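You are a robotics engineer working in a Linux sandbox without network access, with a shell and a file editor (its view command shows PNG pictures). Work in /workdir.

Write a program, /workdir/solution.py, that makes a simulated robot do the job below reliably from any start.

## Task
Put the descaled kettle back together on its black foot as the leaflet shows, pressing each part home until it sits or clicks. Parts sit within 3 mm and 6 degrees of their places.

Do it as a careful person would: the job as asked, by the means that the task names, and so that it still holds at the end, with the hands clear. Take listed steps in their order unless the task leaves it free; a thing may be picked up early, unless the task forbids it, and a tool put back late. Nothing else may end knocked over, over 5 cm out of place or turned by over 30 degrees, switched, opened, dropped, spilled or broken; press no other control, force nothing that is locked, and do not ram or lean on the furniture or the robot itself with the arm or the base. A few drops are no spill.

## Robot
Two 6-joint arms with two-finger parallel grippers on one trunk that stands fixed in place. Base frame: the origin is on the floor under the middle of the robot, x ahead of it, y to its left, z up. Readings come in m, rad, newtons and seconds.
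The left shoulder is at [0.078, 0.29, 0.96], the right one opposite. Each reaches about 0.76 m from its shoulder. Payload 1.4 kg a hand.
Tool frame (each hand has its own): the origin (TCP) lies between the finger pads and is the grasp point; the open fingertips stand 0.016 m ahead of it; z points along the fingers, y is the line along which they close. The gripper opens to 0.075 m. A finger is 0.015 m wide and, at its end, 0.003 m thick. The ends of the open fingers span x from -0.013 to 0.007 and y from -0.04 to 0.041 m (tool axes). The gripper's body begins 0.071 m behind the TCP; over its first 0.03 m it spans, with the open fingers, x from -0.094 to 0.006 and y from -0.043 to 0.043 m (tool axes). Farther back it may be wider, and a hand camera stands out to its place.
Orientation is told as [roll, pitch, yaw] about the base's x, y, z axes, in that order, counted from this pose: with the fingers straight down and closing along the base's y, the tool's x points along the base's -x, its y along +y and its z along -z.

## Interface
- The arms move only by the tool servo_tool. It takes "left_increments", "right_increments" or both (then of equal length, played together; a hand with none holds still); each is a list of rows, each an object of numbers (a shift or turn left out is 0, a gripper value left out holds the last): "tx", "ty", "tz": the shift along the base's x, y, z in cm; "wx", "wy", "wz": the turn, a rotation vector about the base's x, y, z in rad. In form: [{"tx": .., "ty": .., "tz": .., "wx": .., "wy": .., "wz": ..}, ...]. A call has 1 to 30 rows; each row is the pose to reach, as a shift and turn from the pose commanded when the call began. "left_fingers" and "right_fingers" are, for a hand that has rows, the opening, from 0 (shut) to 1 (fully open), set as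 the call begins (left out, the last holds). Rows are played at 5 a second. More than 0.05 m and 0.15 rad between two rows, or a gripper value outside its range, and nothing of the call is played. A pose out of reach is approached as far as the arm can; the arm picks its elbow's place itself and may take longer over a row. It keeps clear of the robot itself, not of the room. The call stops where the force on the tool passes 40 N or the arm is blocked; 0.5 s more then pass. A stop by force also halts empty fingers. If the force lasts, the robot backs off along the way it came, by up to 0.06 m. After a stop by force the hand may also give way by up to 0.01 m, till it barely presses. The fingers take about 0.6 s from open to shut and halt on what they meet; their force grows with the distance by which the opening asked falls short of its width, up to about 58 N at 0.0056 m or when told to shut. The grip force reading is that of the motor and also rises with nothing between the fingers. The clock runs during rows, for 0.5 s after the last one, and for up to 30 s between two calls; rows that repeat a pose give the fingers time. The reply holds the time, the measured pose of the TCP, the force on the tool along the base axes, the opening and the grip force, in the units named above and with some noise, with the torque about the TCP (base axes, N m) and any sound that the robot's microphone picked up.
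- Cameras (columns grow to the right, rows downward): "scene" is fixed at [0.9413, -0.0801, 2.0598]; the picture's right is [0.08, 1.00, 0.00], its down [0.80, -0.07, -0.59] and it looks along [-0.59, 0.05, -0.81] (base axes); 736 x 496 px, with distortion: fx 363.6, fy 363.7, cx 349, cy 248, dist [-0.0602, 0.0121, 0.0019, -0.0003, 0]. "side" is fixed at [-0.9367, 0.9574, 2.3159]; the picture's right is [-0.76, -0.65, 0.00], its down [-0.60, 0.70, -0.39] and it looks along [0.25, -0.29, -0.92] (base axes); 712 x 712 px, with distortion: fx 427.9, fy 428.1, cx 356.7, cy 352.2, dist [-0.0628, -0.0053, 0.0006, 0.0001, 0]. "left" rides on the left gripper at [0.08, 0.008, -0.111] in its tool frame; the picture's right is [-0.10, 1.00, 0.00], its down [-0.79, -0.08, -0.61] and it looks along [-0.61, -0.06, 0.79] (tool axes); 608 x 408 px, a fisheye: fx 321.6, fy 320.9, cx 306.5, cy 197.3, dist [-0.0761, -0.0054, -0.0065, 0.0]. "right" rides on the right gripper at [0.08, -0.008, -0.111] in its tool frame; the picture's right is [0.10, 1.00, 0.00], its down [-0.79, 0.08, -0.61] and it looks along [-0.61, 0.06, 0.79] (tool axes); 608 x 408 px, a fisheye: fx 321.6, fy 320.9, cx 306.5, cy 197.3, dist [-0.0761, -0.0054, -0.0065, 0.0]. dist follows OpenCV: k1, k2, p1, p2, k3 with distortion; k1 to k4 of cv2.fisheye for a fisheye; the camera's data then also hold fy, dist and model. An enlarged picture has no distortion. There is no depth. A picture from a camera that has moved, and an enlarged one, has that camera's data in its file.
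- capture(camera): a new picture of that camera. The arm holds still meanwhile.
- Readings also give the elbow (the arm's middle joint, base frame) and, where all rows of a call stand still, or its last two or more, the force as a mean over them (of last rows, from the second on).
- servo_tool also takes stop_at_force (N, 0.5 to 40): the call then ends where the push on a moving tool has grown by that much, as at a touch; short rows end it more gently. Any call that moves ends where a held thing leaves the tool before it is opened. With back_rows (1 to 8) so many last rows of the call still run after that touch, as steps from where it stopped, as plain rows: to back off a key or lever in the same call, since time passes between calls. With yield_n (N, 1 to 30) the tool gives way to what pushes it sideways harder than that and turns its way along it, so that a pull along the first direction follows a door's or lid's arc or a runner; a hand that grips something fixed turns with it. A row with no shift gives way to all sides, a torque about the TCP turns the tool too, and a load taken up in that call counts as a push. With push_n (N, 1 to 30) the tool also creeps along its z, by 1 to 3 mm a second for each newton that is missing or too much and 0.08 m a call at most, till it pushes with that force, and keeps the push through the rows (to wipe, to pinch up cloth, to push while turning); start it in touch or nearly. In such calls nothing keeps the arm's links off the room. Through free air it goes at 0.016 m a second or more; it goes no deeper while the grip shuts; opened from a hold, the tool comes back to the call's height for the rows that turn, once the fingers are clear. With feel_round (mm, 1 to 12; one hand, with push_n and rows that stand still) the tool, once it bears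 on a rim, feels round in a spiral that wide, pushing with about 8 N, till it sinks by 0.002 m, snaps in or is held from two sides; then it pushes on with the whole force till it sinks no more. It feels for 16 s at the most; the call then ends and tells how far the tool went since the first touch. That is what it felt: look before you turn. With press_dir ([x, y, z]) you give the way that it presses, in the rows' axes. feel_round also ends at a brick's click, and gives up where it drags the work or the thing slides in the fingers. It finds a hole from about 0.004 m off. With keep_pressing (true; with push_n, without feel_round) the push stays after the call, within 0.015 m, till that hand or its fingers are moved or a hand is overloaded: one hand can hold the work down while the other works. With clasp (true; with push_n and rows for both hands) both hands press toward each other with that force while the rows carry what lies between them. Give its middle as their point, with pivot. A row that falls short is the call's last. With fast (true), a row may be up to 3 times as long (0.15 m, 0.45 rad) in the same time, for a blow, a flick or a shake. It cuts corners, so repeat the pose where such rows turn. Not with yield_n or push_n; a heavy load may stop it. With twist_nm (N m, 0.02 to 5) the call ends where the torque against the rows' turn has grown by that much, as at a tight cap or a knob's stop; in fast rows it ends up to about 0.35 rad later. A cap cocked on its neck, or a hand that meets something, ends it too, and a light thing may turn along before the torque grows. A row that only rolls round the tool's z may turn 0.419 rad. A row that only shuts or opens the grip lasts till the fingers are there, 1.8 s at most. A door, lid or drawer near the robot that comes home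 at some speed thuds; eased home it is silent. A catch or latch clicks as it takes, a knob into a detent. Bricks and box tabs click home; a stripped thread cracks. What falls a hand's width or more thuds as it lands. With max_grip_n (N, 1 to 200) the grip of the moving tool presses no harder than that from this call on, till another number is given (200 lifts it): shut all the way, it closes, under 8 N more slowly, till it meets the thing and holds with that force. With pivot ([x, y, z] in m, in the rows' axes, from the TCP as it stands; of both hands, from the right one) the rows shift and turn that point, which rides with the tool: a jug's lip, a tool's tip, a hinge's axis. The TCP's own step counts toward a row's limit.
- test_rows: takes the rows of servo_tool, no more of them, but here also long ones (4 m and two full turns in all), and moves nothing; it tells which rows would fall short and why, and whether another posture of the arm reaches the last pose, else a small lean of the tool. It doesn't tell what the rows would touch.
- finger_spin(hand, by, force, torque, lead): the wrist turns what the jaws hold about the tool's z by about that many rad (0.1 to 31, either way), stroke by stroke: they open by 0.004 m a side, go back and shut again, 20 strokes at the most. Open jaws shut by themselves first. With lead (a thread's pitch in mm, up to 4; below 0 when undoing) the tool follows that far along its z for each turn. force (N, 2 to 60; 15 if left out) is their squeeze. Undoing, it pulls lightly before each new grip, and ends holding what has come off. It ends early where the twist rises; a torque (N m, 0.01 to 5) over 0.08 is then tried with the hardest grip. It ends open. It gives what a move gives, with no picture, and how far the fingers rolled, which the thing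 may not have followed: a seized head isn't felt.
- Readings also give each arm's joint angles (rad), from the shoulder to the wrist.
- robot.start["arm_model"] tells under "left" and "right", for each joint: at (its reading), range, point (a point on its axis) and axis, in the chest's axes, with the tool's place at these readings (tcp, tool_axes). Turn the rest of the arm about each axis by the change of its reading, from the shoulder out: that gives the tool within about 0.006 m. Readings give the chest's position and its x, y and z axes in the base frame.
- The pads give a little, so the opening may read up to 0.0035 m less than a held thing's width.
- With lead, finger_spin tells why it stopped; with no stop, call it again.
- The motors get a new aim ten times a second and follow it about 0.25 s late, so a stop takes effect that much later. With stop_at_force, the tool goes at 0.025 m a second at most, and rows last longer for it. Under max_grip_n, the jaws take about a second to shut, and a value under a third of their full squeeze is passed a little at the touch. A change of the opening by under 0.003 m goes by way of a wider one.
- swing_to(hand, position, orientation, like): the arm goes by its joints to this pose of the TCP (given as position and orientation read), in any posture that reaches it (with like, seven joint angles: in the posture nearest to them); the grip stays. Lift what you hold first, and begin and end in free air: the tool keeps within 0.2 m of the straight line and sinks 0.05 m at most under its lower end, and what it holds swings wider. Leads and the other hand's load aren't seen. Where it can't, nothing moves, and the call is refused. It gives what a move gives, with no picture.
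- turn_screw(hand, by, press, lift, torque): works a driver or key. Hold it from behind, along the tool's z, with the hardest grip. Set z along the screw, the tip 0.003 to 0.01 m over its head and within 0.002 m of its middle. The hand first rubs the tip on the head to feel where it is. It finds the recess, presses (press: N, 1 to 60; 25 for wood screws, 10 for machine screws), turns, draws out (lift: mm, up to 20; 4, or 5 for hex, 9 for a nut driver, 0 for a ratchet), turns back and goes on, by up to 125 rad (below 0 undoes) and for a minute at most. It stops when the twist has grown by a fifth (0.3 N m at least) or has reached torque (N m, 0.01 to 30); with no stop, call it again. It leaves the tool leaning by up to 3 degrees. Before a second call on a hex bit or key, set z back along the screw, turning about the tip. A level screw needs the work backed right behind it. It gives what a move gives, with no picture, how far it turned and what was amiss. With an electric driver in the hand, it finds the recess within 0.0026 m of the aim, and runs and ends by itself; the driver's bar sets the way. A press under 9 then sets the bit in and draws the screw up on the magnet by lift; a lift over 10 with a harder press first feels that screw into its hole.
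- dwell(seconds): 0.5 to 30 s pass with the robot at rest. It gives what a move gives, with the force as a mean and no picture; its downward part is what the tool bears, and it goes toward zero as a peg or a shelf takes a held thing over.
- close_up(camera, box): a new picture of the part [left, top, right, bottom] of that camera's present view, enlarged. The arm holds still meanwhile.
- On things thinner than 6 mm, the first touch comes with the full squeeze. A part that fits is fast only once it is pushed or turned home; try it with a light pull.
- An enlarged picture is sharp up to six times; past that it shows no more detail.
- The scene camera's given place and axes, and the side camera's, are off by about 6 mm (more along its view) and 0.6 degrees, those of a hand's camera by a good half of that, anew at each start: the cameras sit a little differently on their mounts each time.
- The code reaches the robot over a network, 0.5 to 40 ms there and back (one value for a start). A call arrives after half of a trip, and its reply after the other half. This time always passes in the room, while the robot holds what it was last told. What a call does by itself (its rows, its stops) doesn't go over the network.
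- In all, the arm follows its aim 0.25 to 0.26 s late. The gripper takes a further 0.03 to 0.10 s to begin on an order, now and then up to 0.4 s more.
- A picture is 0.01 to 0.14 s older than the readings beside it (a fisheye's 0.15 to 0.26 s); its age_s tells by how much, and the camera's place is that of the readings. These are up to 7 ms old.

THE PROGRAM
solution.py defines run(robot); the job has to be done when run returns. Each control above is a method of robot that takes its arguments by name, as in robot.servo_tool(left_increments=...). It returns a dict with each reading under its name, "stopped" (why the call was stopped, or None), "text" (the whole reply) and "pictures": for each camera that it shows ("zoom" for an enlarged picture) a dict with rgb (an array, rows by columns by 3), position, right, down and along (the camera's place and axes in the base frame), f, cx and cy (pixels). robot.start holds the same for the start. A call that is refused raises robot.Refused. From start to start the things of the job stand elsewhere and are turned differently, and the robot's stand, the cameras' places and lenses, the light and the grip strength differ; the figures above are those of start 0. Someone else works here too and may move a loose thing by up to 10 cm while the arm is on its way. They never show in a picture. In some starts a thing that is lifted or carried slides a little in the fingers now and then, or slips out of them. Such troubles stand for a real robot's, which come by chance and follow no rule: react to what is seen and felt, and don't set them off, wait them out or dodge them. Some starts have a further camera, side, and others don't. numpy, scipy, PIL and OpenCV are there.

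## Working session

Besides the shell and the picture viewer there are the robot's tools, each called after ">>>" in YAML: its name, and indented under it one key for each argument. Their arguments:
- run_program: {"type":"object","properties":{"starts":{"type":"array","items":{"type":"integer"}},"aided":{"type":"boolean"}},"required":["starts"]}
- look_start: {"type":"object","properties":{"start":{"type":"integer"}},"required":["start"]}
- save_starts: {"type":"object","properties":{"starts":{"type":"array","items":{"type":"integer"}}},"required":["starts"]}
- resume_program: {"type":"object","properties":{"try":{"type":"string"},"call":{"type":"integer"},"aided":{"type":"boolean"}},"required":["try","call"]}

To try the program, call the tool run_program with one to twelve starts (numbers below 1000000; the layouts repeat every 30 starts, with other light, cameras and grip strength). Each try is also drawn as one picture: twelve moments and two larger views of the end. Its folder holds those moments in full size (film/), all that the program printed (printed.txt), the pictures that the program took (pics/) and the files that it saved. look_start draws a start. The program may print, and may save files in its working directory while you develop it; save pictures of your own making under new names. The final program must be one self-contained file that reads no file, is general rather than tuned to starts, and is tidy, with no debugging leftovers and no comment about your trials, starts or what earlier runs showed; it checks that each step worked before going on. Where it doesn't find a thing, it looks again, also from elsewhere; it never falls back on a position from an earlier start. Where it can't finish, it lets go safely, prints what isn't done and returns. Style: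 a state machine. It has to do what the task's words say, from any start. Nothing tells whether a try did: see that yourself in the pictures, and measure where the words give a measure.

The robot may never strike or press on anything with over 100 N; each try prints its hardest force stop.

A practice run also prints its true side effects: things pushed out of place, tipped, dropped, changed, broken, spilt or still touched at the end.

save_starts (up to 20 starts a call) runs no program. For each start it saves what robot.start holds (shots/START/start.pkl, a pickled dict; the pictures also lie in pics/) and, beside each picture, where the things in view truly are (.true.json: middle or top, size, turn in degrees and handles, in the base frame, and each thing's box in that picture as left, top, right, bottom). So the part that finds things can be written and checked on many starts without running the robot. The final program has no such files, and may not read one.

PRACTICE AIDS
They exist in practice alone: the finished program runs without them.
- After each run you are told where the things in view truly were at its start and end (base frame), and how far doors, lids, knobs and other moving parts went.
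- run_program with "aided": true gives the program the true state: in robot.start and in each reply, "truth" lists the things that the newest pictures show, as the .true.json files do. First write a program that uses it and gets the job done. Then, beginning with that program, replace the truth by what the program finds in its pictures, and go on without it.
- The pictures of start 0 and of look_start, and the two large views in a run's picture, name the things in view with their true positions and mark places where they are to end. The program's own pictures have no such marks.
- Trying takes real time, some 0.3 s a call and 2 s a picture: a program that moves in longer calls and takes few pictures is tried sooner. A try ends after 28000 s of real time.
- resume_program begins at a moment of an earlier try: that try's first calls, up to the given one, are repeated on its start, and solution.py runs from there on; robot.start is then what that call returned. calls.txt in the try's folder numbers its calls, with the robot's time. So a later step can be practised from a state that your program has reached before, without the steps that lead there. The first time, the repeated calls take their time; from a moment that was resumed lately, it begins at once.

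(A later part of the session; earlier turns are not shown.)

```bash
cd /workdir && cat src/f_parts.py
```

```text
# ------------------------------------------------------------------- parts
# Each part is drawn as it sits in the kettle: z up from its lowest point, x toward the handle.

def foot_shape():
    shape = Shape(2).lathe("black", [(0, 0), (57.5, 0), (57.5, 36), (54.7, 36), (54.7, 44.5), (54.2, 46.2), (53.2, 46.2),
                                     (52.5, 36), (48, 36), (48, 11)])
    shape.mark("any", spokes(np.arange(72) * math.pi / 36) * 47.9 + EZ * 11, EZ).lathe("any", [(48, 11), (0, 11)])
    for side in (-1, 1):
        shape.lathe("any", [(3, 11), (3, 22.5), (1.8, 24.5), (0, 24.5)], (0, side * 31))
        shape.hull("black", [(x, side * y, z) for x in (62, 88) for y, z in ((8.7, 36), (16, 36), (16, 50), (11.5, 50), (8.7, 45))])
    return shape.box("black", (52, 100.5), (-16, 16), (5, 36), 4).finish()


def block_shape():
    shape = Shape(1.2).box("grey", (-15, 15), (-39, 39), (0, 14))
    for side in (-1, 1):
        shape.bore(3.5, (0, side * 31, 14)).bore(8, (0, side * 14, 14))
        shape.bore(3.5, (0, side * 31, 0), -EZ).bore(8, (0, side * 14, 0), -EZ)
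        shape.patch("brass", (side * 11.3, side * 13.8), (-20, 20), 14.3)
    return shape.finish()


def thermostat_shape():
    return Shape(0.8).rod("yellow", 9.5, 8, 18, bevels=(0, 1)).lathe("steel", [(0, 0), (6.5, 0), (7.5, 1.5), (7.5, 8)]).finish()


def plate_shape():
    coil = spokes(np.arange(13) * math.pi / 6)[:, :2] * 3.5 + (29, 6.5)
    shape = Shape(2).rod("steel", 51.5, 0, 3).lathe("copper", coil, smooth=True)
    shape.step = 1.2
    return shape.lathe("steel", [(9, 3), (9, 25), (8, 26), (0, 26)]).finish()


def seal_shape():
    return Shape(1.6).lathe("red", [(46.5, 0), (51.5, 0), (51.5, 16.7), (50.7, 18), (46.5, 18), (46.5, 0)]).finish()


def jug_shape():
    def spout(points):
        x, y, z = points.T / MM
        bulge = np.exp(-(np.arctan2(y, -x) / 0.42) ** 2) * np.clip((z - 95) / 30, 0, 1) ** 2
        return points * (1 + np.outer((np.abs(np.hypot(x, y) - 56.5) < 2) * bulge * 4 / 57, (1, 1, 0)))

    shape = Shape(2).lathe("steel", [(55.5, 0), (57, 0), (57, 125), (55.5, 125), (55.5, 0)])
    shape.step = 1.4
    shape.box("black", (56, 102), (-7.7, 7.7), (0, 15), 2.5).bore(4.3, (95, 0, 15))
    shape.box("black", (56, 80), (-10, 10), (88, 103), 2.5).bore(4.3, (71, 0, 103))
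    shape.rod("black", 10, 14, 44, (0, -70)).bore(7.9, (0, -70, 44))
    shape.rod("black", 9, 40, 70, (38, 0)).bore(6.85, (38, 0, 70))
    shape.box("black", (-49.3, -38.7), (-13.2, 13.2), (61.5, 68))
    for side in (-1, 1):
        shape.box("black", (-49.3, -38.7), (side * 13.2, side * 26), (61.5, 98))
        shape.patch("hole", (-46.7, -41.3), (side * 13.2, side * 17.8), 98)
    return shape.finish(spout)


def pipe_shape():
    return Shape(1).rod("cream", 5.5, 0, 70, bevels=(1, 1)).bore(3.5, (0, 0, 70)).finish()


def filter_shape():
    shape = Shape(1).box("cream", (-2, 2), (-17, 17), (0, 50)).box("cream", (2, 18), (-2, 2), (38, 50))
    for side in (-1, 1):
        shape.mark("grey", [(side * 2, y, z) for y, z in ((-13, 5), (13, 5), (13, 35), (-13, 35))], side * EX)
    return shape.finish()


def gauge_shape():
    return Shape(1).rod("blue", 6.5, 0, 96, bevels=(1, 1)).finish()


def handle_shape():
    shape = Shape(1.4).box("black", (-9, 9), (-11.5, 11.5), (12, 106), 5).box("black", (-33, 13), (-14, 14), (100, 119), 4)
    for x, z in ((0, 0), (-24, 90)):
        shape.lathe("black", [(0, z), (2.8, z), (3.8, z + 1.5), (3.8, z + 12)], (x, 0))
    return shape.patch("hole", (-16.5, -3.5), (-5.5, 5.5), 119).finish()


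def switch_shape():
    shape = Shape(0.9).box("slate", (-21, 21), (-12, 12), (9, 21), 2.5).box("slate", (-6, 6), (-5, 5), (0, 9))
    return shape.bore(3.5, (-13, 0, 21)).patch("hole", (4.5, 13.5), (-4.5, 4.5), 21).finish()


def cap_shape():
    return Shape(0.7).box("red", (-11, 11), (-9.5, 9.5), (7, 16.5), 2).box("red", (-4, 4), (-4, 4), (0, 7)).finish()


def lens_shape():
    return Shape(0.6).lathe("orange", [(0, 0), (2.3, 0), (3, 1), (3, 7), (6, 7), (6, 16), (4, 18.5), (0, 18.5)]).finish()


def lid_shape():
    shape = Shape(2).lathe("black", [(0, 0), (53.4, 0), (54.7, 8), (59.5, 8), (59.5, 11.5), (55, 12), (49, 12), (49, 4), (11, 4)])
    shape.step = 1.2
    return shape.lathe("black", [(11, 4), (11, 16), (7, 16), (7, 28.8), (5.8, 30), (0, 30)]).finish()


def knob_shape():
    return Shape(1).rod("black", 15.8, 0, 21, bevels=(0, 1)).bore(7.5, (0, 0, 0), -EZ).finish()


# The parts come on two boards. One has holders: x, y, half length, half width and height.
BOARD = (160, 135, 8)
HOLDERS = {"cap": (-125, 95, 8.5, 8.5, 7), "lens": (-125, 25, 7.7, 7.7, 7), "near thermostat": (-125, -40, 12, 12, 7),
           "far thermostat": (-65, -40, 12, 12, 7), "switch": (-60, 25, 9.5, 10.5, 8), "filter": (-50, 100, 21.5, 6.5, 14),
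           "pipe": (25, 100, 10, 10, 18), "gauge": (5, 40, 11, 11, 20), "handle": (110, 77, 16, 13.5, 36)}


def board_shape(holders=()):
    length, width, top = BOARD
    shape = Shape(5).box("wood", (-length, length), (-width, width), (0, top))
    shape.step = 1.6
    for x, y, a, b, height in holders:
        shape.box("wood", (x - a, x + a), (y - b, y + b), (top, top + height))
        shape.patch("hole", (x - a + 4, x + a - 4), (y - b + 4, y + b - 4), top + height)
    return shape.finish()


Pinch = namedtuple("Pinch", "point axis width penalty", defaults=[0.0])
Grasp = namedtuple("Grasp", "tool point width penalty")


class Kind:
    """What is known of a sort of part.

    turns: how many turns about its z look alike; entry: mm from first touch to its seat;
    pinches: where it can be held; spots: where it can be pressed; drops: mm above its seat
    at which it may be let go to slide home; paint: the colour that gives it away; twin: a turn
    (degrees) after which only details tell it from what it was.
    """

    ROUND = 24
    PADS = (((0, 11), 0.5), ((-1, 7), 0.1), ((-2, 2), 0.0), ((-6, 7), 0.8), ((2.5, 12), 1.1), ((-3.5, 12), 1.0),
            ((0, 13.7), 1.6), ((4.2, 13.7), 2.4))

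    def __init__(self, shape, paint, turns, entry, pinches, spots, drops=(0, 2, 4), steepest=180, pads=PADS, usual=np.s_[:1],
                 weight=0.2, approach=0, reversible=False, twin=None):
        self.shape, self.paint, self.turns, self.entry = shape, paint, turns, entry * MM
        self.weight, self.centre, self.approach = weight, shape.skin.mean(0), max(approach, entry + 12) * MM
        self.spots, self.drops = np.array(spots, float) * MM, np.array(drops) * MM
        self.spins = np.array([upright(yaw=2 * math.pi * k / turns) for k in range(turns)])
        self.flips = [np.eye(4)] + [turned(np.eye(4), EX * math.pi, shape.middle)] * reversible
        self.twin = twin and turned(np.eye(4), np.multiply(twin, DEG), shape.middle)
        self._take_grasps([grasp for pinch in pinches for grasp in self._grasps(pinch, steepest, pads)])
        self.tree, self.girth = cKDTree(shape.skin), np.median(np.ptp(shape.skin, axis=0)) / 2
        self.rests = self._rests()
        self.name, self.usual_rests = None, self.rests[usual]
        angles = [self._tipping_angle(rest) / DEG for rest in self.rests]
        self.steady_rests = [(rest, (20 / angle) ** 2) for rest, angle in zip(self.rests, angles) if angle > 10]

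    def _grasps(self, pinch, steepest, pads):
        for side in (1, -1)[:1 if self.turns > 1 and not any(pinch.point[:2]) and not pinch.axis[2] else 2]:
            for lean in (np.add.outer((-180, -90, 0, 90), (10, 20, 27, 33, 38, 45, 52, 57, 63, 70, 80, 90))).ravel():
                y = side * pinch.axis
                z = rot(y * lean * DEG) @ (EX if pinch.axis[2] else -EZ)
                R = np.array([np.cross(y, z), y, z]).T
                for (across, ahead), penalty in pads if abs(lean) <= steepest else ():
                    point = np.multiply(pinch.point, MM)
                    yield Grasp(pose(R, point - R @ (across, 0, ahead) * MM), point, pinch.width * MM, pinch.penalty + penalty)

    def variants(self, T):
        """The poses that look like T; a round part's first one has its x level."""
        if self.turns == self.ROUND and abs(T[2, 2]) < 0.999:
            T = T @ upright(yaw=math.atan2(-T[2, 0], T[2, 1]))
        return np.concatenate([T @ flip @ self.spins for flip in self.flips])

    def _take_grasps(self, grasps):
        self.grasps = grasps
        self.tools, _, self.widths, self.penalties = map(np.array, zip(*grasps))

    def with_holds(self, spurned, present):
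        """The same kind, wary of grasps like some that have failed, and with the present one if there is any."""
        kind = copy.copy(self)
        kind._take_grasps(self.grasps + [present] * bool(present))
        for tool in spurned:
            unlike = np.linalg.norm((self.tools - tool) * (1, 1, 1, 150), axis=(1, 2))
            kind.penalties[:len(unlike)] += np.exp(-unlike ** 2)
        return kind

    def tipping_into(self, rest):
        """Poses with a side of the part level, from which it tips into a rest by itself."""
        for side in (EX, EY, -EX, -EY) if self.turns < self.ROUND else [unit(rest[2, :3] * (1, 1, 0))]:
            if 0.8 < rest[2, :3] @ side < 0.95:
                T = turned(rest, swing(rest[:3, :3] @ side, EZ), carry(rest, self.centre))
                yield shifted(T, -EZ * carry(T, self.shape.skin)[:, 2].min())

    def _tipping_angle(self, rest):
        points = carry(rest, np.vstack([self.shape.skin, self.shape.core])) - carry(rest, self.centre)
        depth = -points[:, 2].min()
        base = points[points[:, 2] < 0.6 * MM - depth] @ spokes(np.arange(16) * math.pi / 8).T
        return math.atan2(base.max(0).min(), depth)

    def _rests(self):
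        """The ways it can lie on a level top at z = 0, standing first and then the steadiest."""
        shape = self.shape
        points = np.vstack([shape.skin, shape.core + shape.facing * shape.rounding[:, None]])
        planes = ConvexHull(points - self.centre).equations
        planes = planes[np.argsort(-planes[:, 3])]
        downs = []
        for down, height in zip(planes[:, :3], -planes[:, 3]):
            if all((self.spins[:, :3, :3] @ other @ down).max() < 0.95 for other in downs):
                if (planes[:, :3] @ down * height + planes[:, 3]).max() < 1e-6:
                    downs.append(down)
        rotations = [rot(swing(down, -EZ)) for down in sorted(downs, key=lambda down: down[2] > -0.99)]
        return [pose(R, -np.r_[(R @ shape.middle)[:2], (points @ R[2]).min()]) for R in rotations]


def make_kinds():
    def circle(radius, z):
        return spokes((np.arange(6) + 0.5) * math.pi / 3) * radius + EZ * z

    round_, deep = Kind.ROUND, (((-6, 2), 0.0),)
    kinds = {
        "foot": Kind(foot_shape(), "black", 1, 0,
                     [Pinch(out * 52.7 + EZ * 31, out, 9.5) for out in spokes(np.arange(45, 330, 15) * DEG)],
                     [], steepest=50, pads=(((-1, 9), 0.0),), weight=1.2),
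        "block": Kind(block_shape(), "grey", 2, 14,
                      [Pinch((0, y, z), EX, 30, y / 24) for y in (0, 12, 24) for z in (10, 4)] + [Pinch((5, 0, 7), EZ, 14, 1)],
                      [(0, 0, 14)], twin=(180, 0, 0)),
        "thermostat": Kind(thermostat_shape(), "yellow", round_, 8,
                           [Pinch((0, 0, 15.5), EX, 19), Pinch((0, 0, 12.5), EX, 19, 0.3), Pinch((0, 0, 4), EX, 15, 0.5)], [(0, 0, 18)]),
        "plate": Kind(plate_shape(), "copper", round_, 10, [Pinch((0, 0, 18), EX, 18)], [(0, 0, 26)], steepest=60, weight=1.2),
        "seal": Kind(seal_shape(), "red", round_, 7, [Pinch((49, 0, 14), EX, 5)], circle(49, 18), steepest=50),
        "jug": Kind(jug_shape(), "steel", 1, 14,
                    [Pinch(out * 56.2 + EZ * 116, out, 4) for out in spokes(np.r_[45:136:15, -135:-44:15] * DEG)],
                    circle(56.2, 125), steepest=50, pads=deep, weight=2),
        "pipe": Kind(pipe_shape(), "cream", round_, 26,
                     [Pinch((0, 0, 65), EX, 11), Pinch((0, 0, 50), EX, 11, 0.5), Pinch((0, 0, 35), EX, 11, 0.5)],
                     [(0, 0, 70)], drops=(0, 8, 15), approach=91, reversible=True),
        "filter": Kind(filter_shape(), "cream", 1, 30,
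                       [Pinch((0, 0, 45), EY, 34), Pinch((0, 0, 25), EY, 34, 0.5), Pinch((11, 0, 45), EY, 4, 0.5),
                        Pinch((0, 10, 25), EZ, 50, 1), Pinch((0, -10, 25), EZ, 50, 1),
                        Pinch((0, 12, 15), EX, 4, 1), Pinch((0, -12, 15), EX, 4, 1)], [(3, 0, 50)], drops=(0, 10, 18),
                       usual=np.s_[2:5], approach=67),
        "gauge": Kind(gauge_shape(), "blue", round_, 26,
                      [Pinch((0, 0, 88), EX, 13), Pinch((0, 0, 70), EX, 13, 0.5), Pinch((0, 0, 50), EX, 13, 0.5)],
                      [(0, 0, 96)], reversible=True),
        "handle": Kind(handle_shape(), "black", 1, 12,
                       [Pinch((0, 0, z), axis, width, 0.3) for z in (35, 55, 75) for axis, width in ((EX, 18), (EY, 23))]
                       + [Pinch((-10, 0, 110), EY, 28), Pinch((-10, 0, 110), EX, 46, 0.3)], [(-20, 0, 119)],
                       usual=np.s_[:2], weight=0.6),
        "switch": Kind(switch_shape(), "slate", 1, 9,
                       [Pinch((0, 0, 16.5), EY, 24), Pinch((0, 0, 16.5), EX, 42, 0.4), Pinch((0, 0, 12), EY, 24, 0.3),
                        Pinch((0, 0, 12), EX, 42, 0.5), Pinch((0, 0, 4), EX, 12, 0.5), Pinch((0, 0, 4), EY, 10, 0.5)],
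                       [(-2, 0, 21)], twin=(0, 0, 180)),
        "cap": Kind(cap_shape(), "red", 2, 7,
                    [Pinch((0, 0, 14.3), EY, 19), Pinch((0, 0, 14.3), EX, 22), Pinch((0, 0, 10), EY, 19, 0.3),
                     Pinch((0, 0, 10), EX, 22, 0.3), Pinch((0, 0, 2), EY, 8, 0.5), Pinch((0, 0, 2), EX, 8, 0.5)],
                    [(0, 0, 17)], twin=(0, 0, 90)),
        "lens": Kind(lens_shape(), "orange", round_, 7, [Pinch((0, 0, 14.3), EX, 12), Pinch((0, 0, 10), EX, 12, 0.3)], [(0, 0, 18.5)]),
        "lid": Kind(lid_shape(), "black", round_, 8, [Pinch((0, 0, 23), EX, 14), Pinch((0, 0, 11), EX, 22, 0.3)],
                    [(0, 0, 30)], steepest=60, weight=0.6),
        "knob": Kind(knob_shape(), "black", round_, 14, [Pinch((0, 0, 13), EX, 32), Pinch((0, 0, 6), EX, 32, 0.3)],
                     [(0, 0, 21)], twin=(180, 0, 0)),
    }
    for name, kind in kinds.items():
        kind.name = name
    return kinds


# The leaflet's steps: part, its kind, the part that it sits on, and where on that one (mm).
LEAFLET = [
    ("foot", "foot", None, None),
    ("control block", "block", "foot", (0, 0, 11)),
    ("first thermostat", "thermostat", "control block", (0, 14, 6)),
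    ("second thermostat", "thermostat", "control block", (0, -14, 6)),
    ("heating plate", "plate", "foot", (0, 0, 36.5)),
    ("seal ring", "seal", "foot", (0, 0, 39.5)),
    ("jug", "jug", "foot", (0, 0, 36)),
    ("steam pipe", "pipe", "jug", (38, 0, 44)),
    ("limescale filter", "filter", "jug", (-44, 0, 68)),
    ("water gauge", "gauge", "jug", (0, -70, 18)),
    ("handle", "handle", "jug", (95, 0, 3)),
    ("switch block", "switch", "handle", (-10, 0, 110)),
    ("rocker cap", "cap", "switch block", (9, 0, 14)),
    ("pilot lens", "lens", "switch block", (-13, 0, 14)),
    ("lid", "lid", "jug", (0, 0, 117)),
    ("knob", "knob", "lid", (0, 0, 16)),
]

# Cross-sections of a finger in the tool frame: z, its back (x), and its inner and outer face (y from the jaw).
FINGER = np.array([(16, -6.4, 0, 3), (-11.4, -30.4, 0.4, 7.8), (-48.6, -63.8, 2.1, 23.3)])
FINGER_FRONT = 6


def finger_shape(side):
    sections = [[(x, side * y, min(z, 15.4)) for x in (FINGER_FRONT - 0.6, back + 0.6) for y in (inner + 0.6, outer - 0.6)]
                for z, back, inner, outer in FINGER]
    shape = Shape(1.2).hull("black", sections[0] + sections[1], 0.6).hull("black", sections[1] + sections[2], 0.6)
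    shape.step = 6
    shape.box("black", (-90, FINGER_FRONT), (side * 2.1, side * 24), (-68, -50))
    return shape.keep_edges(lambda p, t: (p[:, 2] > 15) | ((np.abs(t[:, 2]) > 0.3) & (p[:, 2] > -48) & (p[:, 0] > -45))).finish()


def palm_shape():
    shape = Shape(4).box("black", (-88, -1), (-43, 43), (-86, -68)).rod("black", 28.5, -230, -86, (-44, 0))
    shape.box("black", (-90, -75), (-43, 43), (-68, -50))
    return shape.keep_edges(lambda p, t: (np.abs(t[:, 2]) > 0.3) & (np.abs(p[:, 2] + 128) < 13)).finish()
```

```bash
cd /workdir && cat src/h_bench.py
```

```text
# ------------------------------------------------------------ the workplace

ZONE = np.array([(0.16, 0.78), (-0.72, 0.68)])
# Front and top (mm) of the slab that carries the arms.
STAND = (170, 860)


class Part(Frame):
    def __init__(self, name, kind, host, seat):
        super().__init__(np.eye(4), None, doubt((2, 2, 0.3), (0.1, 0.1, 1.5)), kind.shape)
        self.name, self.kind, self.host = name, kind, host
        self.seat = upright(*np.multiply(seat, MM)) if host else None
        self.known = self.seated = False
        self.spurned, self.last_sight = [], (np.zeros(3), 0.0)

    @property
    def goal(self):
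        return self.host.T @ self.seat

    def goal_near(self, T):
        """Of the seated poses that look alike, the one nearest to T."""
        goal = self.goal
        R = goal[:3, :3].T @ T[:3, :3]
        yaw, pitch = math.atan2(R[1, 0] - R[0, 1], R[0, 0] + R[1, 1]), 2 * math.pi / self.kind.turns
        return goal @ upright(yaw=yaw if self.kind.turns == Kind.ROUND else round(yaw / pitch) * pitch)

    def miss(self):
        """Shift and turn from the part's seat to where it is."""
        return gap(self.goal_near(self.T), self.T)

    def within(self, height, aside, degrees):
        """Whether the part is that near to its seat."""
        shift, turn = self.miss()
        return shift[2] < height and norm(shift[:2]) < aside and norm(turn) < degrees * DEG

    @property
    def entered(self):
        return self.host is not None and self.within(self.kind.entry - MM, 4 * MM, 9)


class Bench:
    """What the robot believes about the table, the boards, the parts and its own arms."""

    # The room on the table and the leaflet's near left corner, from the middle of the board with the holders.
    ROOM = np.array([(-0.198, 0.31), (-0.285, 0.85)])
    LEAFLET_CORNER = np.array([0.235, 0.36])

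    def __init__(self, robot):
        self.robot = robot
        self.arms = [Arm(robot, name) for name in ("left", "right")]
        self.rack = Frame(np.eye(4), shape=board_shape(HOLDERS.values()))
        self.boards = [self.rack, Frame(np.eye(4), shape=board_shape())]
        self.stand = Frame(np.eye(4), shape=Shape(40).box("any", (-90, STAND[0]), (-460, 460), (780, STAND[1])).finish())
        kinds, named = make_kinds(), {}
        for name, kind, host, seat in LEAFLET:
            named[name] = Part(name, kinds[kind], named.get(host), seat)
        self.kinds, self.parts, self.foot = kinds, list(named.values()), named["foot"]
        self.site, self.elbow_room = None, 0.022

    @property
    def due(self):
        return next((part for part in self.parts if not part.seated), None)

    @property
    def known(self):
        return [part for part in self.parts if part.known and (self.foot.known or self.foot not in part.line())]

    @property
    def lying(self):
        return [part for part in self.known if not self.holder(part)]

    def holder(self, part):
        return next((arm for arm in self.arms if arm.tool in part.line()), None)

    def finals(self, site):
        """Each part's pose in the finished kettle, with the foot at a site unless it stands in place already."""
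        poses = {}
        for part in self.parts:
            poses[part] = part.T if part.seated else poses[part.host] @ part.seat if part.host else site
        return poses

    def kettle_at(self, site):
        """Points on the finished kettle."""
        return np.vstack([carry(T, part.shape.skin[part.shape.skin_rank < 0.1]) for part, T in self.finals(site).items()])

    @property
    def fixtures(self):
        return self.boards + self.known

    @property
    def screens(self):
        return self.fixtures + [piece for arm in self.arms for piece in arm.hand] + [self.stand]

    def in_zone(self, points, margin=-0.004):
        """Which points lie over the part of the table where the job's things may be."""
        own = carry(inv(self.rack.T), points)[..., :2]
        clear = (own[..., 0] < self.LEAFLET_CORNER[0] - 0.014 - margin) | (own[..., 1] > self.LEAFLET_CORNER[1] + margin)
        return clear & ((own > self.ROOM[:, 0] + margin) & (own < self.ROOM[:, 1] - margin)).all(-1)

    def other(self, arm):
        return self.arms[1 - self.arms.index(arm)]

    def ground(self, points, rim=0.0):
        """Height of the table, or of a board grown by a rim, under some points."""
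        height = np.full(points.shape[:-1], TABLE_TOP)
        for board in self.boards:
            own = np.abs(carry(inv(board.T), points)[..., :2]) - np.array(BOARD[:2]) * MM
            height[own.max(-1) < rim] = TABLE_TOP + BOARD[2] * MM
        return height

    def lift_of(self, shape, T):
        """How far a body floats over what is under it."""
        points = carry(T, shape.skin)
        return float((points[:, 2] - self.ground(points, -1.5 * MM)).min())

    def rest_of(self, kind, T, degrees):
        """The pose in which a part lies still on a level top, if one is that near to T."""
        ups = np.array([(rest @ spin)[2, :3] for rest in kind.rests for spin in kind.spins])
        up = ups[np.argmax(ups @ T[2, :3])]
        if kind.turns == Kind.ROUND:
            up = np.r_[unit(T[2, :2]) * norm(up[:2]), up[2]]
        if up @ T[2, :3] < math.cos(degrees * DEG):
            return None
        T = turned(T, swing(T[:3, :3] @ up, EZ), carry(T, kind.shape.middle))
        T = shifted(T, -EZ * self.lift_of(kind.shape, T))
        points = carry(T, kind.shape.skin)
        return T if points[:, 2].min() < self.ground(points.mean(0), 3 * MM) + MM else None


def colour_score(picture, body, screens):
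    """How well a body's visible skin has its colours, and the share of it that is in view."""
    T, shape = body.T, body.shape
    index = shape.skin_from(carry(inv(T), picture.eye), 500)
    points = carry(T, shape.skin[index])
    seen = picture.open_to(points, [s for s in screens if s is not body])
    if seen.sum() < 3:
        return 0.0, 0.0
    colours = picture.sample(picture.pixels(points[seen])) / picture.white
    return float(likeness(colours, shape.skin_paint[index[seen]], picture.shade).mean()), float(seen.mean())


def verdict(pictures, body, screens):
    """From 0 to 1, how well pictures bear out a body's edges and colours."""
    total, weight, best_seen = 0.0, 1e-9, 0.0
    for picture in pictures:
        if picture.faces(body):
            colour, seen = colour_score(picture, body, screens)
            length, found = Match(picture, body, screens, MM, 3).support()
            total, weight, best_seen = total + found * min(1.0, 0.15 + colour), weight + length, max(best_seen, seen)
    return total / weight * min(1.0, 0.4 + best_seen)


def settle_twins(pictures, part, screens):
    """Turn a part to the pose that looks much the same, if the details speak for that one; tells whether they did."""
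    if part.kind.twin is None:
        return False
    screens, evidence = [screen for screen in screens if screen is not part], []
    for T in (part.T, part.T @ part.kind.twin):
        body = Frame(T, None, doubt(1, 1.5), part.shape)
        matches, _ = fit(pictures, [body], screens, [body], (2, 1, 1), spacing=3)
        evidence.append(sum(found - 0.3 * length for length, found in map(Match.support, matches)) * (1 + 0.05 * T[2, 2]))
    if evidence[1] > evidence[0]:
        part.hang(part.parent, body.T)
    return evidence[1] > evidence[0]


def at_height(picture, pixels, z):
    rays = picture.rays(pixels)
    return picture.eye + rays * (z - picture.eye[2]) / np.minimum(rays[..., 2:], -0.05)


def table_colour(pictures):
    """The table top's colour in a camera: the least red of what covers the work zone."""
    grid = np.array(list(itertools.product(np.arange(0.33, 0.63, 0.01), np.arange(-0.5, 0.5, 0.01), [TABLE_TOP])))
    pixels = [picture.pixels(grid) for picture in pictures]
    colours = np.vstack([picture.sample(at, 1)[picture.holds(at)] for picture, at in zip(pictures, pixels)])
    colours = colours[colours.sum(1) > np.percentile(colours.sum(1), 35)]
    return np.median(colours[np.argsort(colours[:, 0] / colours[:, 1])[:len(colours) // 2]], axis=0)


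class Scan:
    """A picture laid out over the table, for finding parts whose places are not known."""

    STEP = 2 * MM
    HEIGHT = TABLE_TOP + 0.018

    def __init__(self, bench, picture):
        self.bench, self.picture = bench, picture
        self.edge_maps, self.shadows = {}, {}
        x, y = np.meshgrid(*(np.arange(*span, self.STEP) for span in ZONE), indexing="ij")
        grid = np.stack([x, y, np.full_like(x, self.HEIGHT)], -1)
        pixels = picture.pixels(grid)
        inside = picture.holds(pixels) & (np.linalg.norm(grid - picture.eye, axis=-1) < picture.lens.focal[0] / 650)
        window = (ndimage.find_objects(inside.astype(int)) or [np.s_[:3, :3]])[0]
        self.grid, self.inside = grid[window].astype(np.float32), inside[window]
        level = int(np.clip(math.log2(picture.scale(self.grid.mean((0, 1))) * self.STEP), 0, 4))
        self.colours = picture.sample(pixels[window], level) / picture.white
        self.covered = 1 - 0.95 * bareness(self.colours)
        logs, block = np.log(self.colours + 0.15), np.ones((3, 3), np.uint8)
        contrast = (cv2.dilate(logs, block) - cv2.erode(logs, block)).max(2)
        self.contrast = contrast ** 2 / (contrast ** 2 + 0.22 ** 2)

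    def edge_map(self, level):
        if level not in self.edge_maps:
            self.edge_maps[level] = EdgeMap(self.picture, level)
        return self.edge_maps[level]

    def _shadow(self, body):
        """The cells that a known body accounts for."""
        T, shadow = self.shadows.get(id(body), (None, None))
        if T is None or np.abs(T - body.T).max() > 2e-3:
            eye, grid = self.picture.eye, self.grid[::2, ::2].reshape(-1, 3).astype(float)
            depth = TABLE_TOP + (BOARD[2] + 1) * MM if body in self.bench.boards else TABLE_TOP - 5 * MM
            points = carry(inv(body.T), eye + (grid - eye) * (depth - eye[2]) / (self.HEIGHT - eye[2]))
            shadow = body.shape.hides(carry(inv(body.T), eye), points)
            if body in self.bench.boards:
                shadow |= np.abs((np.abs(points[:, :2]) / MM - BOARD[:2]).max(1)) < 3
            self.shadows[id(body)] = body.T, shadow
        return shadow

    def hunches(self, kind, count):
        """Places with a kind's colours and with edges that nothing known explains, likeliest first."""
        taken = np.any([self._shadow(body) for body in self.bench.fixtures + self.picture.blinds], axis=0)
        taken = taken.reshape(self.inside[::2, ::2].shape).repeat(2, 0).repeat(2, 1)[:len(self.grid), :self.grid.shape[1]]
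        free = self.inside & ~ndimage.binary_dilation(taken) & self.bench.in_zone(self.grid)
        heat = likeness(self.colours, PAINT_NAMES.index(kind.paint)) * free
        if kind.paint == "copper":
            radii = np.hypot(*np.mgrid[-24:25, -24:25]) * self.STEP / MM
            steel = likeness(self.colours, PAINT_NAMES.index("steel")) * free
            rings = [(heat * self.contrast, abs(radii - 29) < 3), (steel, abs(radii - 41) < 6), (steel, radii < 22)]
            heat = np.prod([cv2.filter2D(layer.astype(np.float32), -1, ring / ring.sum()) for layer, ring in rings], axis=0)
        else:
            heat *= self.covered * (0.1 + cv2.dilate(self.contrast * free, np.ones((3, 3))))
            heat = cv2.GaussianBlur(heat.astype(np.float32), (0, 0), 0.4 * kind.shape.radius / self.STEP)
        peaks = (heat == ndimage.maximum_filter(heat, int(1.4 * kind.shape.radius / self.STEP) | 1)) & (heat > 0.012)
        return self.grid[peaks][np.argsort(-heat[peaks])[:count]].astype(float)

    def examine(self, kind, point, rests):
        """The best pose of a kind near a point, and its verdict."""
        picture, shape, bench = self.picture, kind.shape, self.bench
        scale = picture.scale(point)
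        edges = self.edge_map(int(np.clip(math.log2(shape.radius * scale / 12), 0, 4)))
        guesses = []
        for rest in rests:
            turns = kind.turns if abs(rest[2, 2]) > 0.99 else 1
            point = at_height(picture, picture.pixels(point), bench.ground(point) + carry(rest, shape.middle)[2])
            for yaw in np.arange(0, 360 / turns, 15) * DEG:
                T = upright(*point[:2], bench.ground(point), yaw) @ rest
                body = Frame(T, shape=shape)
                outline = outline_of(picture, [body], None, 2 * edges.stride)
                shift, worth = edges.slide(*outline, (shape.radius + 4 * MM) * scale)
                pixel, middle = picture.pixels(body.middle) + shift, body.middle
                rise = bench.ground(at_height(picture, pixel, middle[2])) - bench.ground(point)
                body.local = shifted(T, at_height(picture, pixel, middle[2] + rise) - middle)
                guesses.append((worth * (0.3 + 0.7 * colour_score(picture, body, [])[0]), body.T))
        guesses.sort(key=lambda guess: -guess[0])
        results = [(0.0, None)]
        for worth, T in guesses[:4]:
            if worth > max(0.12, 0.8 * guesses[0][0]):
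                results.append(self._polish(kind, T))
        return max(results, key=lambda result: result[0])

    def _polish(self, kind, T):
        bench, reach = self.bench, max(2.5, 0.14 * kind.shape.radius / MM)
        uneven = np.ptp(bench.ground(carry(T, kind.shape.skin), 3 * MM) + bench.ground(carry(T, kind.shape.skin), -3 * MM)) > 0
        tilt = 12 if uneven else 3
        pivot = Frame(pose(None, carry(T, kind.shape.middle)), None, doubt((8, 8, 3 if uneven else 1), (tilt, tilt, 12)))
        body = Frame(inv(pivot.T) @ T, pivot, shape=kind.shape)
        fit([self.picture], [body], bench.known, [pivot], (reach, 0.7 * reach, 0.4 * reach, 1.5, 1), spacing=3)
        return verdict([self.picture], body, bench.fixtures), body.T

    def find(self, kind, rests, count):
        """Verdicts and poses of what looks like a kind, best first."""
        results = []
        for point in self.hunches(kind, count):
            results.append(self.examine(kind, point, rests))
            if results[-1][0] > 0.72:
                break
        return sorted([result for result in results if result[0] > 0.25], key=lambda result: -result[0])

    def find_board(self, board, side):
        """Lay a board where the most wood is, on one side of the robot."""
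        wood = np.where(self.inside, likeness(self.colours, PAINT_NAMES.index("wood")) - 0.3, 0).astype(np.float32)
        heat = cv2.blur(wood, tuple(round(2 * size * MM / self.STEP) for size in BOARD[1::-1]), borderType=cv2.BORDER_CONSTANT)
        x, y, _ = self.grid.reshape(-1, 3)[np.where(self.grid[..., 1] * side > 0, heat, -1).argmax()]
        board.local, board.covariance = upright(x, y, TABLE_TOP), doubt((20, 20, 0.05), (0.02, 0.02, 4))
        matches, _ = fit([self.picture], [board], [], [board], (28, 20, 12, 8, 5, 3, 1.5))
        return score(matches)
```

```bash
cd /workdir && cat src/k_plan.py src/j_room.py
```

```text
# ---------------------------------------------------------------- planning

BACK_OFF = 0.03
HAND_CORNERS = np.array([(7, 3, 16), (-6, 3, 16), (-90, 24, -50), (7, 24, -50), (96, 0, -98), (103, 0, -114)]) * MM

# A hold at one end of a move: the part's pose, the tool's, the jaws' opening there, the empty
# hand's way off, and the height that is free for the full hand.
Stop = namedtuple("Stop", "part tool opening way_off rise")
Move = namedtuple("Move", "cost arm grasp source target")
# What all moves of a part cost, the first of them, and whether that ends at the part's place.
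Plan = namedtuple("Plan", "cost move final")


def tightness(free):
    """What it costs to have only so much room."""
    return 2.5 * np.maximum(0, 1 - free / (4.5 * MM)) ** 2


class Station:
    """A pose in which a part is taken up or set down, and what each grasp costs each arm there.

    The pose comes in variants that serve alike. The costs start as lower bounds; clearance is
    checked only for the holds that get a chance.
    """

    def __init__(self, rooms, kind, poses, rise, gaps, extra=0.0):
        self.rooms, self.kind, self.poses, self.gaps = rooms, kind, poses, gaps
        self.rise, self.stops = np.broadcast_to(rise, len(poses)), {}
        ups = np.tensordot(poses[:, 2], kind.tools, (1, 1))[..., None]
        half = kind.widths[:, None] / 2 + HAND_CORNERS[:, 1]
        heights = ups[:, :, 3] + ups[:, :, 0] * HAND_CORNERS[:, 0] - np.abs(ups[:, :, 1]) * half + ups[:, :, 2] * HAND_CORNERS[:, 2]
        free = heights.min(-1) - rooms[0].bench.ground(carry(poses[0], kind.centre), -0.02)
        rows, columns = np.nonzero((free > 0.7 * MM) & (ups[:, :, 2, 0] < 0.2))
        tools = poses[rows] @ kind.tools[columns]
        ends = np.array([tools, shifted(tools, -BACK_OFF * tools[:, :3, 2]), shifted(tools, np.outer(self.rise[rows], EZ))])
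        self.cramp = tightness(free.clip(0)).astype(np.float16)
        common = 0.8 * np.arccos(np.clip(-tools[:, 2, 2], -1, 1)) ** 2 + self.cramp[rows, columns]
        self.costs = np.full((len(rooms), *free.shape), np.inf, np.float16)
        for costs, room in zip(self.costs, rooms):
            margin = room.arm.solve(ends)[1].min(0).clip(0)
            costs[rows, columns] = np.where(margin > 0.07, common + 1.5 * np.exp(-margin / 0.15) + 0.1 * np.exp(-margin), np.inf)
        self.costs += np.reshape(extra, (-1, 1))

    def least(self):
        """The cost of each arm's each grasp, in one row."""
        return self.costs.astype(np.float32).min(1).ravel()

    def hold(self, choice):
        """Arm, variant and grasp for a place in that row."""
        side, column = divmod(choice, len(self.kind.grasps))
        return side, int(self.costs[side, :, column].argmin()), column

    def check(self, hold):
        """Put a hold's clearance into its cost."""
        side, row, column = hold
        room, grasp, T = self.rooms[side], self.kind.grasps[column], self.poses[row]
        tool, best = T @ grasp.tool, (np.inf, None)

        def clearance(opening, shifts):
            return room.clearance(room.arm.solve(np.array([shifted(tool, shift) for shift in shifts]))[0], hand_balls(opening), 6 * MM).min()

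        def own_clearance(opening, shifts):
            balls = hand_balls(opening)
            centres = carry(grasp.tool, balls[:, :3]) + (np.array(shifts) @ T[:3, :3])[:, None]
            return (self.kind.tree.query(centres, distance_upper_bound=0.04)[0] - balls[:, 3]).min()

        carried = clearance(grasp.width + 2 * min(self.gaps), [np.zeros(3)])
        if carried > MM:
            carried = clearance(grasp.width, np.outer(np.linspace(0, self.rise[row], 2 + int(self.rise[row] / 0.01)), EZ))
        for number, way in enumerate((-tool[:3, 2], EZ) if carried > MM else ()):
            shifts = np.outer(np.linspace(0, BACK_OFF, 5), way)
            for rank, gap_ in enumerate(self.gaps):
                opening = min(grasp.width + 2 * gap_, WIDEST)
                if 0.3 * (rank + number) + tightness(carried) < best[0] and own_clearance(opening, shifts) > 0.5 * gap_ - 0.5 * MM:
                    free = min(carried, clearance(opening, shifts))
                    cost = 0.3 * (rank + number) + tightness(free)
                    if free > MM and cost < best[0]:
                        best = cost, Stop(T, tool, opening, way * BACK_OFF, self.rise[row])
        self.costs[hold] += max(best[0] - self.cramp[row, column], 0)
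        self.stops[hold] = best[1]


def best_move(source, target, limit=9.0):
    """The cheapest arm and grasp that serve at two stations, if one is below a limit."""
    kind = source.kind
    while True:
        totals = source.least() + target.least() + np.tile(kind.penalties, 2)
        choice = int(totals.argmin())
        if totals[choice] >= limit:
            return None
        holds = [(station, station.hold(choice)) for station in (source, target)]
        unchecked = [(station, hold) for station, hold in holds if hold not in station.stops]
        if not unchecked:
            side, _, column = source.hold(choice)
            return Move(totals[choice], source.rooms[side].arm, kind.grasps[column], *[station.stops[hold] for station, hold in holds])
        Station.check(*unchecked[-1])


class Planner:
    """Chooses the moves that bring one part to its place, by way of the table where one grasp will not do.

    The kettle is reckoned with as it will stand when the part is due. For a part that is in a hand
    already, the first move keeps to that hand and its hold.
    """

    TAKING = np.array([7, 4.5, 2.8]) * MM
    LEAVING = np.array([4, 2.2]) * MM
    STOP_COST, EASY, HARD, HOPELESS = 1.5, 3.0, 4.5, 30.0

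    def __init__(self, bench, part, keep_off=()):
        self.bench, self.part, self.keep_off = bench, part, keep_off
        holder, finals = bench.holder(part), bench.finals(bench.site)
        self.kind = part.kind.with_holds(part.spurned, holder and Grasp(inv(part.local), inv(part.local)[:3, 3], holder.width + MM, 3.0))
        others = [body for body in bench.lying if part not in body.line()]
        coming = [Frame(finals[body], shape=body.shape) for body in bench.parts[:bench.parts.index(part)] if not body.seated]
        self.now, self.then = ([Room(bench, arm, bodies, [bench.other(arm).parked]) for arm in bench.arms] for bodies in (others, others + coming))
        self.source, self.seat = self.taking(self.now), self.seating(finals[part])
        if holder:
            hold = bench.arms.index(holder), 0, len(self.kind.grasps) - 1
            self.source.costs[:] = np.inf
            self.source.costs[hold], self.source.stops[hold] = -3.0, None

    def taking(self, rooms):
        skin = carry(self.part.T, self.kind.shape.skin)
        things = rooms[0].coarse.data
        beside = things[cKDTree(skin[:, :2]).query(things[:, :2], distance_upper_bound=0.008)[0] < 1, 2]
        rise = np.clip(beside.max(initial=0) + 0.014 - skin[:, 2].min(), 0.022, 0.05)
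        return Station(rooms, self.kind, self.kind.variants(self.part.T), rise, self.TAKING)

    def seating(self, goal):
        kind = self.kind
        drops = np.repeat(kind.drops, kind.turns)
        poses = shifted(np.tile(goal @ kind.spins, (len(kind.drops), 1, 1)), np.outer(drops, EZ))
        return Station(self.then, kind, poses, kind.approach - drops, self.LEAVING, np.minimum(150 * drops, 0.5 + 20 * drops))

    def table_stops(self):
        """For level places with room about them: where the part is let go, where it then lies, and what that stop costs."""
        bench, kind = self.bench, self.kind
        things = cKDTree(np.vstack([self.now[0].coarse.data, bench.kettle_at(bench.site), *self.keep_off])[:, :2])

        def space(points, margin):
            level = bench.in_zone(points, margin + 0.02) & (bench.ground(points, margin) == bench.ground(points, -margin))
            return things.query(points[:, :2])[0] * level

        spots = np.array(list(itertools.product(np.arange(0.25, 0.6, 0.015), np.arange(-0.54, 0.5, 0.015), [0.0])))
        spots[:, 2] = bench.ground(spots)
        reach = np.max([np.linalg.norm((spots - arm.chain.points[0])[:, :2], axis=1) for arm in bench.arms], axis=0)
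        spaces = space(spots, kind.girth + 6 * MM) - kind.girth
        worth = np.where(spaces > 0.012, 3 - 2 * np.exp(-spaces / 0.04) - 0.5 * (reach > 0.56) - np.abs(spots[:, 0] - 0.43), 0)
        outline, stops = kind.shape.skin[kind.shape.skin_rank < 300 / len(kind.shape.skin)], []
        for _ in range(12):
            if worth.any():
                spot = spots[worth.argmax()]
                worth[np.linalg.norm(spots - spot, axis=1) < 0.085] = 0
                for rest, shakiness in kind.steady_rests:
                    for yaw in np.arange(0, 360 / (kind.turns if abs(rest[2, 2]) > 0.99 else 1), 20) * DEG:
                        T = upright(*spot, yaw) @ rest
                        room = space(carry(T, outline), 5 * MM).min()
                        if room > 0.012:
                            lying, *tipping = [Station(self.then, kind, kind.variants(upright(*spot, yaw) @ way), 0.022, self.TAKING)
                                               for way in [rest, *kind.tipping_into(rest)]]
                            cost = self.STOP_COST + shakiness + 2 * math.exp(-room / 0.012)
                            stops += [(lying, lying, cost)] + [(station, lying, cost + 3) for station in tipping]
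        return stops

    def direct(self, source):
        move = best_move(source, self.seat)
        return Plan(move.cost if move else self.HOPELESS, move, True)

    def by_way_of_table(self, source, limit, dead_end=np.inf):
        """The cheapest chain of moves with at least one stop; a chain that ends on the table costs a dead end more."""
        ends, starts, extras = zip((self.seat, self.seat, 0.0), *self.table_stops())
        leaving, taking = (np.array([station.least() for station in stations]) for stations in (ends, starts))
        best, extras, penalties = Plan(limit, None, False), np.float32(extras), np.float32(np.tile(self.kind.penalties, 2))
        for round_ in range(120):
            onward, successors = np.r_[0, extras[1:] + dead_end].astype(np.float32), {}
            for _ in range(3):
                totals = taking + ((leaving + onward[:, None]).min(0) + penalties)
                better = np.flatnonzero(totals.min(1) + extras < onward - 1e-3)
                choices = totals[better].argmin(1)
                successors.update(zip(better, (leaving[:, choices] + onward[:, None]).argmin(0)))
                onward[better] = totals[better, choices] + extras[better]
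            totals = (leaving + (source.least() + penalties)).min(1) + np.r_[np.inf, onward[1:]]
            chain = [totals.argmin()]
            if totals.min() > best.cost - 0.2 - 0.03 * round_:
                break
            while chain[-1] in successors:
                chain.append(successors[chain[-1]])
            moves = [best_move(start, ends[i]) for start, i in zip([source] + [starts[i] for i in chain], chain)]
            for i in chain:
                leaving[i], taking[i] = ends[i].least(), starts[i].least()
            if all(moves):
                cost = sum(move.cost for move in moves) + extras[chain].sum() + (dead_end if chain[-1] else 0)
                best = min(best, Plan(cost, moves[0], False), key=lambda plan: plan.cost)
        return best

    def to_seat(self):
        plan = self.direct(self.source)
        detour = plan.cost > self.EASY and self.by_way_of_table(self.source, plan.cost - 0.5)
        return detour if detour and detour.move else plan

    def aside(self, limit=HOPELESS):
        return self.by_way_of_table(self.source, limit, dead_end=10)

    def early(self):
        """A move to make now, if the kettle would leave the part hard to take."""
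        source = self.taking(self.then)
        later = self.direct(source).cost
        if later > self.HARD:
            later = self.by_way_of_table(source, later).cost
        return self.by_way_of_table(self.source, later - 1) if later > self.HARD else Plan(later, None, False)


def in_the_way(bench, site, room=0.018):
    """The loose parts that would leave less than some room about the kettle; tall ones need more."""
    kettle = cKDTree(bench.kettle_at(site)[:, :2])
    skins = {part: carry(part.T, part.shape.skin) for part in bench.lying if part is not bench.foot}
    return [part for part, skin in skins.items()
            if kettle.query(skin[:, :2])[0].min() < room + 0.032 * (skin[:, 2].max() > TABLE_TOP + 0.06)]


def choose_site(bench):
    """Where the foot is to stand: on the bare table in reach of both arms, turned so that the right one can put in the handle."""
    shoulder = bench.arms[1].chain.points[0]
    choices = []
    for x, y in itertools.product(np.arange(0.38, 0.46, 0.015), np.arange(-0.09, 0.05, 0.01)):
        spot = np.array([x, y, TABLE_TOP])
        if bench.in_zone(spot, 0.068) and bench.ground(spot, 0.066) < TABLE_TOP + MM:
            away = (spot - shoulder)[:2]
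            site = upright(*spot, math.atan2(away[1], away[0]) + np.interp(norm(away), (0.38, 0.5), (22, 34)) * DEG)
            strain = (max(norm((spot - arm.chain.points[0])[:2]) - reach for arm, reach in zip(bench.arms, (0.38, 0.35))) / 0.06) ** 2
            choices.append((strain + 0.6 * len(in_the_way(bench, site)), site))
    if not choices:
        raise Setback("there is no room for the kettle between the boards")
    return min(choices, key=lambda choice: choice[0])[1]


def next_move(bench, due):
    """The part to move next for the sake of the one that is due, and its plan."""
    held = next((arm.held for arm in bench.arms if arm.held), None)
    if held:
        planner = Planner(bench, held)
        plan = held is due and planner.to_seat()
        return held, plan if plan and plan.move else planner.aside()
    if due is bench.foot:
        for room, method in ((0.018, Planner.aside), (0.13, Planner.early)):
            for part in in_the_way(bench, bench.site, room):
                plan = method(Planner(bench, part))
                if plan.move:
                    return part, plan
    plan = Planner(bench, due).to_seat()
    if plan.move:
        return due, plan
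    skin = carry(due.T, due.shape.skin)
    apart = {part: part.kind.tree.query(carry(inv(part.T), skin[::5]))[0].min() - part.middle[2] + TABLE_TOP
             for part in bench.lying if not part.seated and part is not due}
    for part in sorted(apart, key=apart.get):
        clearing = apart[part] < 0.03 and Planner(bench, part, [around(due, 0.07)]).aside()
        if clearing and clearing.move:
            return part, clearing
    return due, plan


# ------------------------------------------------------ clearance and routes

ROUGH_HAND = np.vstack([PALM_BALLS[:16:5] + (0, 0, 0, 0.02), PALM_BALLS[3:13:3] + (0, 0, 0, 0.02), PALM_BALLS[16:],
                        np.array([(x, y, z, r) for y in (-42, 0, 42) for x, z, r in ((-3, 0, 22), (-18, -35, 32), (-62, -52, 32))]) * MM])


def load_balls(shape, local):
    """Spheres on the skin of a part that rides with the tool."""
    points = carry(local, shape.skin[shape.skin_rank < 160 / len(shape.skin)])
    return np.column_stack([points, np.full(len(points), 0.06 * shape.radius)])


class Room:
    """All that one arm has to keep clear of, as it stands now."""

    WALL = -0.32
    LEAFLET_SLOPE = 0.35
    FAR = 0.016

    def __init__(self, bench, arm, bodies=None, partner=None):
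        """By default it holds the parts that are in no hand, and the other arm where it is."""
        self.bench, self.arm = bench, arm
        self.bodies = bench.lying if bodies is None else bodies
        holders = bench.rack.shape.skin[bench.rack.shape.skin[:, 2] > (BOARD[2] + 1) * MM]
        points = np.vstack([carry(bench.rack.T, holders)] + [carry(body.T, body.shape.skin) for body in self.bodies])
        self.fine = cKDTree(points)
        self.coarse = cKDTree(points[np.unique(np.round(points / 0.007), axis=0, return_index=True)[1]])
        other = bench.other(arm)
        centres, radii = other.balls(np.array([other.q] if partner is None else partner), ROUGH_HAND)
        stands = [each.chain.points[0] * (1, 1, 0) + EZ * z for each in bench.arms for z in (0.88, 0.94)]
        trunk = [(-0.03, 0, z) for z in np.arange(0.9, 1.4, 0.07)]
        self.centres = np.vstack([centres.reshape(-1, 3), trunk, stands])
        self.radii = np.r_[np.tile(radii, len(centres)) + bench.elbow_room, [0.07] * len(trunk), [0.06] * len(stands)]
        self.movers = len(self.radii) - len(stands) - len(trunk)

    def gaps(self, centres, radii, far=FAR):
        """The least free distance about each set of spheres, told only up to some way off."""
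        gaps = centres[..., 2] - self.bench.ground(centres, 0.7 * radii + MM)
        small = radii < 0.008
        for tree, group in ((self.fine, small), (self.coarse, ~small)):
            if group.any():
                near = tree.query(centres[..., group, :], distance_upper_bound=radii[group].max() + far)[0]
                gaps[..., group] = np.minimum(gaps[..., group], near)
        x, y, z = np.moveaxis(carry(inv(self.bench.rack.T), centres), -1, 0)
        leaflet = np.maximum(Bench.LEAFLET_CORNER[0] + self.LEAFLET_SLOPE * z - x, y - Bench.LEAFLET_CORNER[1])
        return np.minimum((np.minimum(gaps, np.minimum(y - self.WALL, leaflet)) - radii).min(-1), far)

    def clearance(self, q, riders, far=FAR):
        """The same for the whole arm in some postures, with spheres that ride with its tool."""
        centres, radii = self.arm.balls(q, riders)
        large = np.flatnonzero((radii > 0.012) | (np.arange(len(radii)) % 6 == 0))
        apart = np.linalg.norm(centres[..., large, None, :] - self.centres, axis=-1) - self.radii - radii[large, None]
        apart[..., large >= len(riders), self.movers:] = far
        slab = np.linalg.norm(np.maximum(centres[..., ::2] - np.multiply(STAND, MM), 0), axis=-1) - radii - 0.01
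        return np.min([self.gaps(centres, radii, far), apart.min((-1, -2)), slab.min(-1)], axis=0)

    def _ways(self, end, first, last):
        """Lists of postures from the arm's own to another, by ever higher and wider detours."""
        arm = self.arm
        levels = [0] + [level for level in np.arange(0.80, 1.12, 0.025) if level > min(first[2], last[2])]
        detours = [(max(level - first[2], 0) + max(level - last[2], 0) + (0 if aside is None else 0.02 + abs(aside)), level, aside)
                   for level in levels for aside in (None, 0, -0.06, 0.06, -0.12, 0.12)]
        for _, level, aside in sorted(detours, key=lambda detour: detour[0]):
            rise, sink = (arm.displaced(q, EZ * max(level - place[2], 0)) for q, place in ((arm.q, first), (end, last)))
            corners = [rise] if level > first[2] else []
            if aside is not None:
                middle = (rise + sink) / 2
                corners.append(arm.displaced(middle, np.array([aside, 0, max(level - arm.pose_at(middle)[2, 3], 0)])))
            yield corners + ([sink] if level > last[2] else []) + [end]

    def route(self, end, riders):
        """Postures that lead the arm to another one: as low as is safe, and with no load over the open jug."""
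        arm = self.arm
        first, last = (arm.pose_at(q)[:3, 3] for q in (arm.q, end))
        at_ends = np.clip(self.clearance(np.array([arm.q, end]), riders), (-0.02, -MM), 6 * MM) - 1.5 * MM
        open_tops = [body.T[:2, 3] for body in self.bodies if arm.held and body.kind.name == "jug"
                     and min(norm(body.T[:2, 3] - place[:2]) for place in (first, last)) > 0.06]
        best = (np.inf, None)
        for number, corners in enumerate(self._ways(end, first, last)):
            if best[0] <= 0.15 * MM * number:
                break
            path = np.vstack([np.linspace(a, b, 2 + int(arm.distance(a, b) / 0.012)) for a, b in zip([arm.q, *corners], corners)])
            places = arm.pose_at(path)[:, :2, 3]
            away = np.linalg.norm(places[:, None] - (first[:2], last[:2]), axis=2)
            free = self.clearance(path, riders)
            if (free >= np.minimum((at_ends + 0.03 * away).min(1), 5 * MM)).all():
                lack = (np.minimum((at_ends + 0.15 * away).min(1), 0.013) - free).clip(0).max()
                over = sum((np.linalg.norm(places - top, axis=1) < np.minimum(0.06 + 0.2 * away.min(1), 0.08)).any() for top in open_tops)
                best = min(best, (lack + (0.15 * number + 6 * over) * MM, corners), key=lambda route: route[0])
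        return best[1]
```

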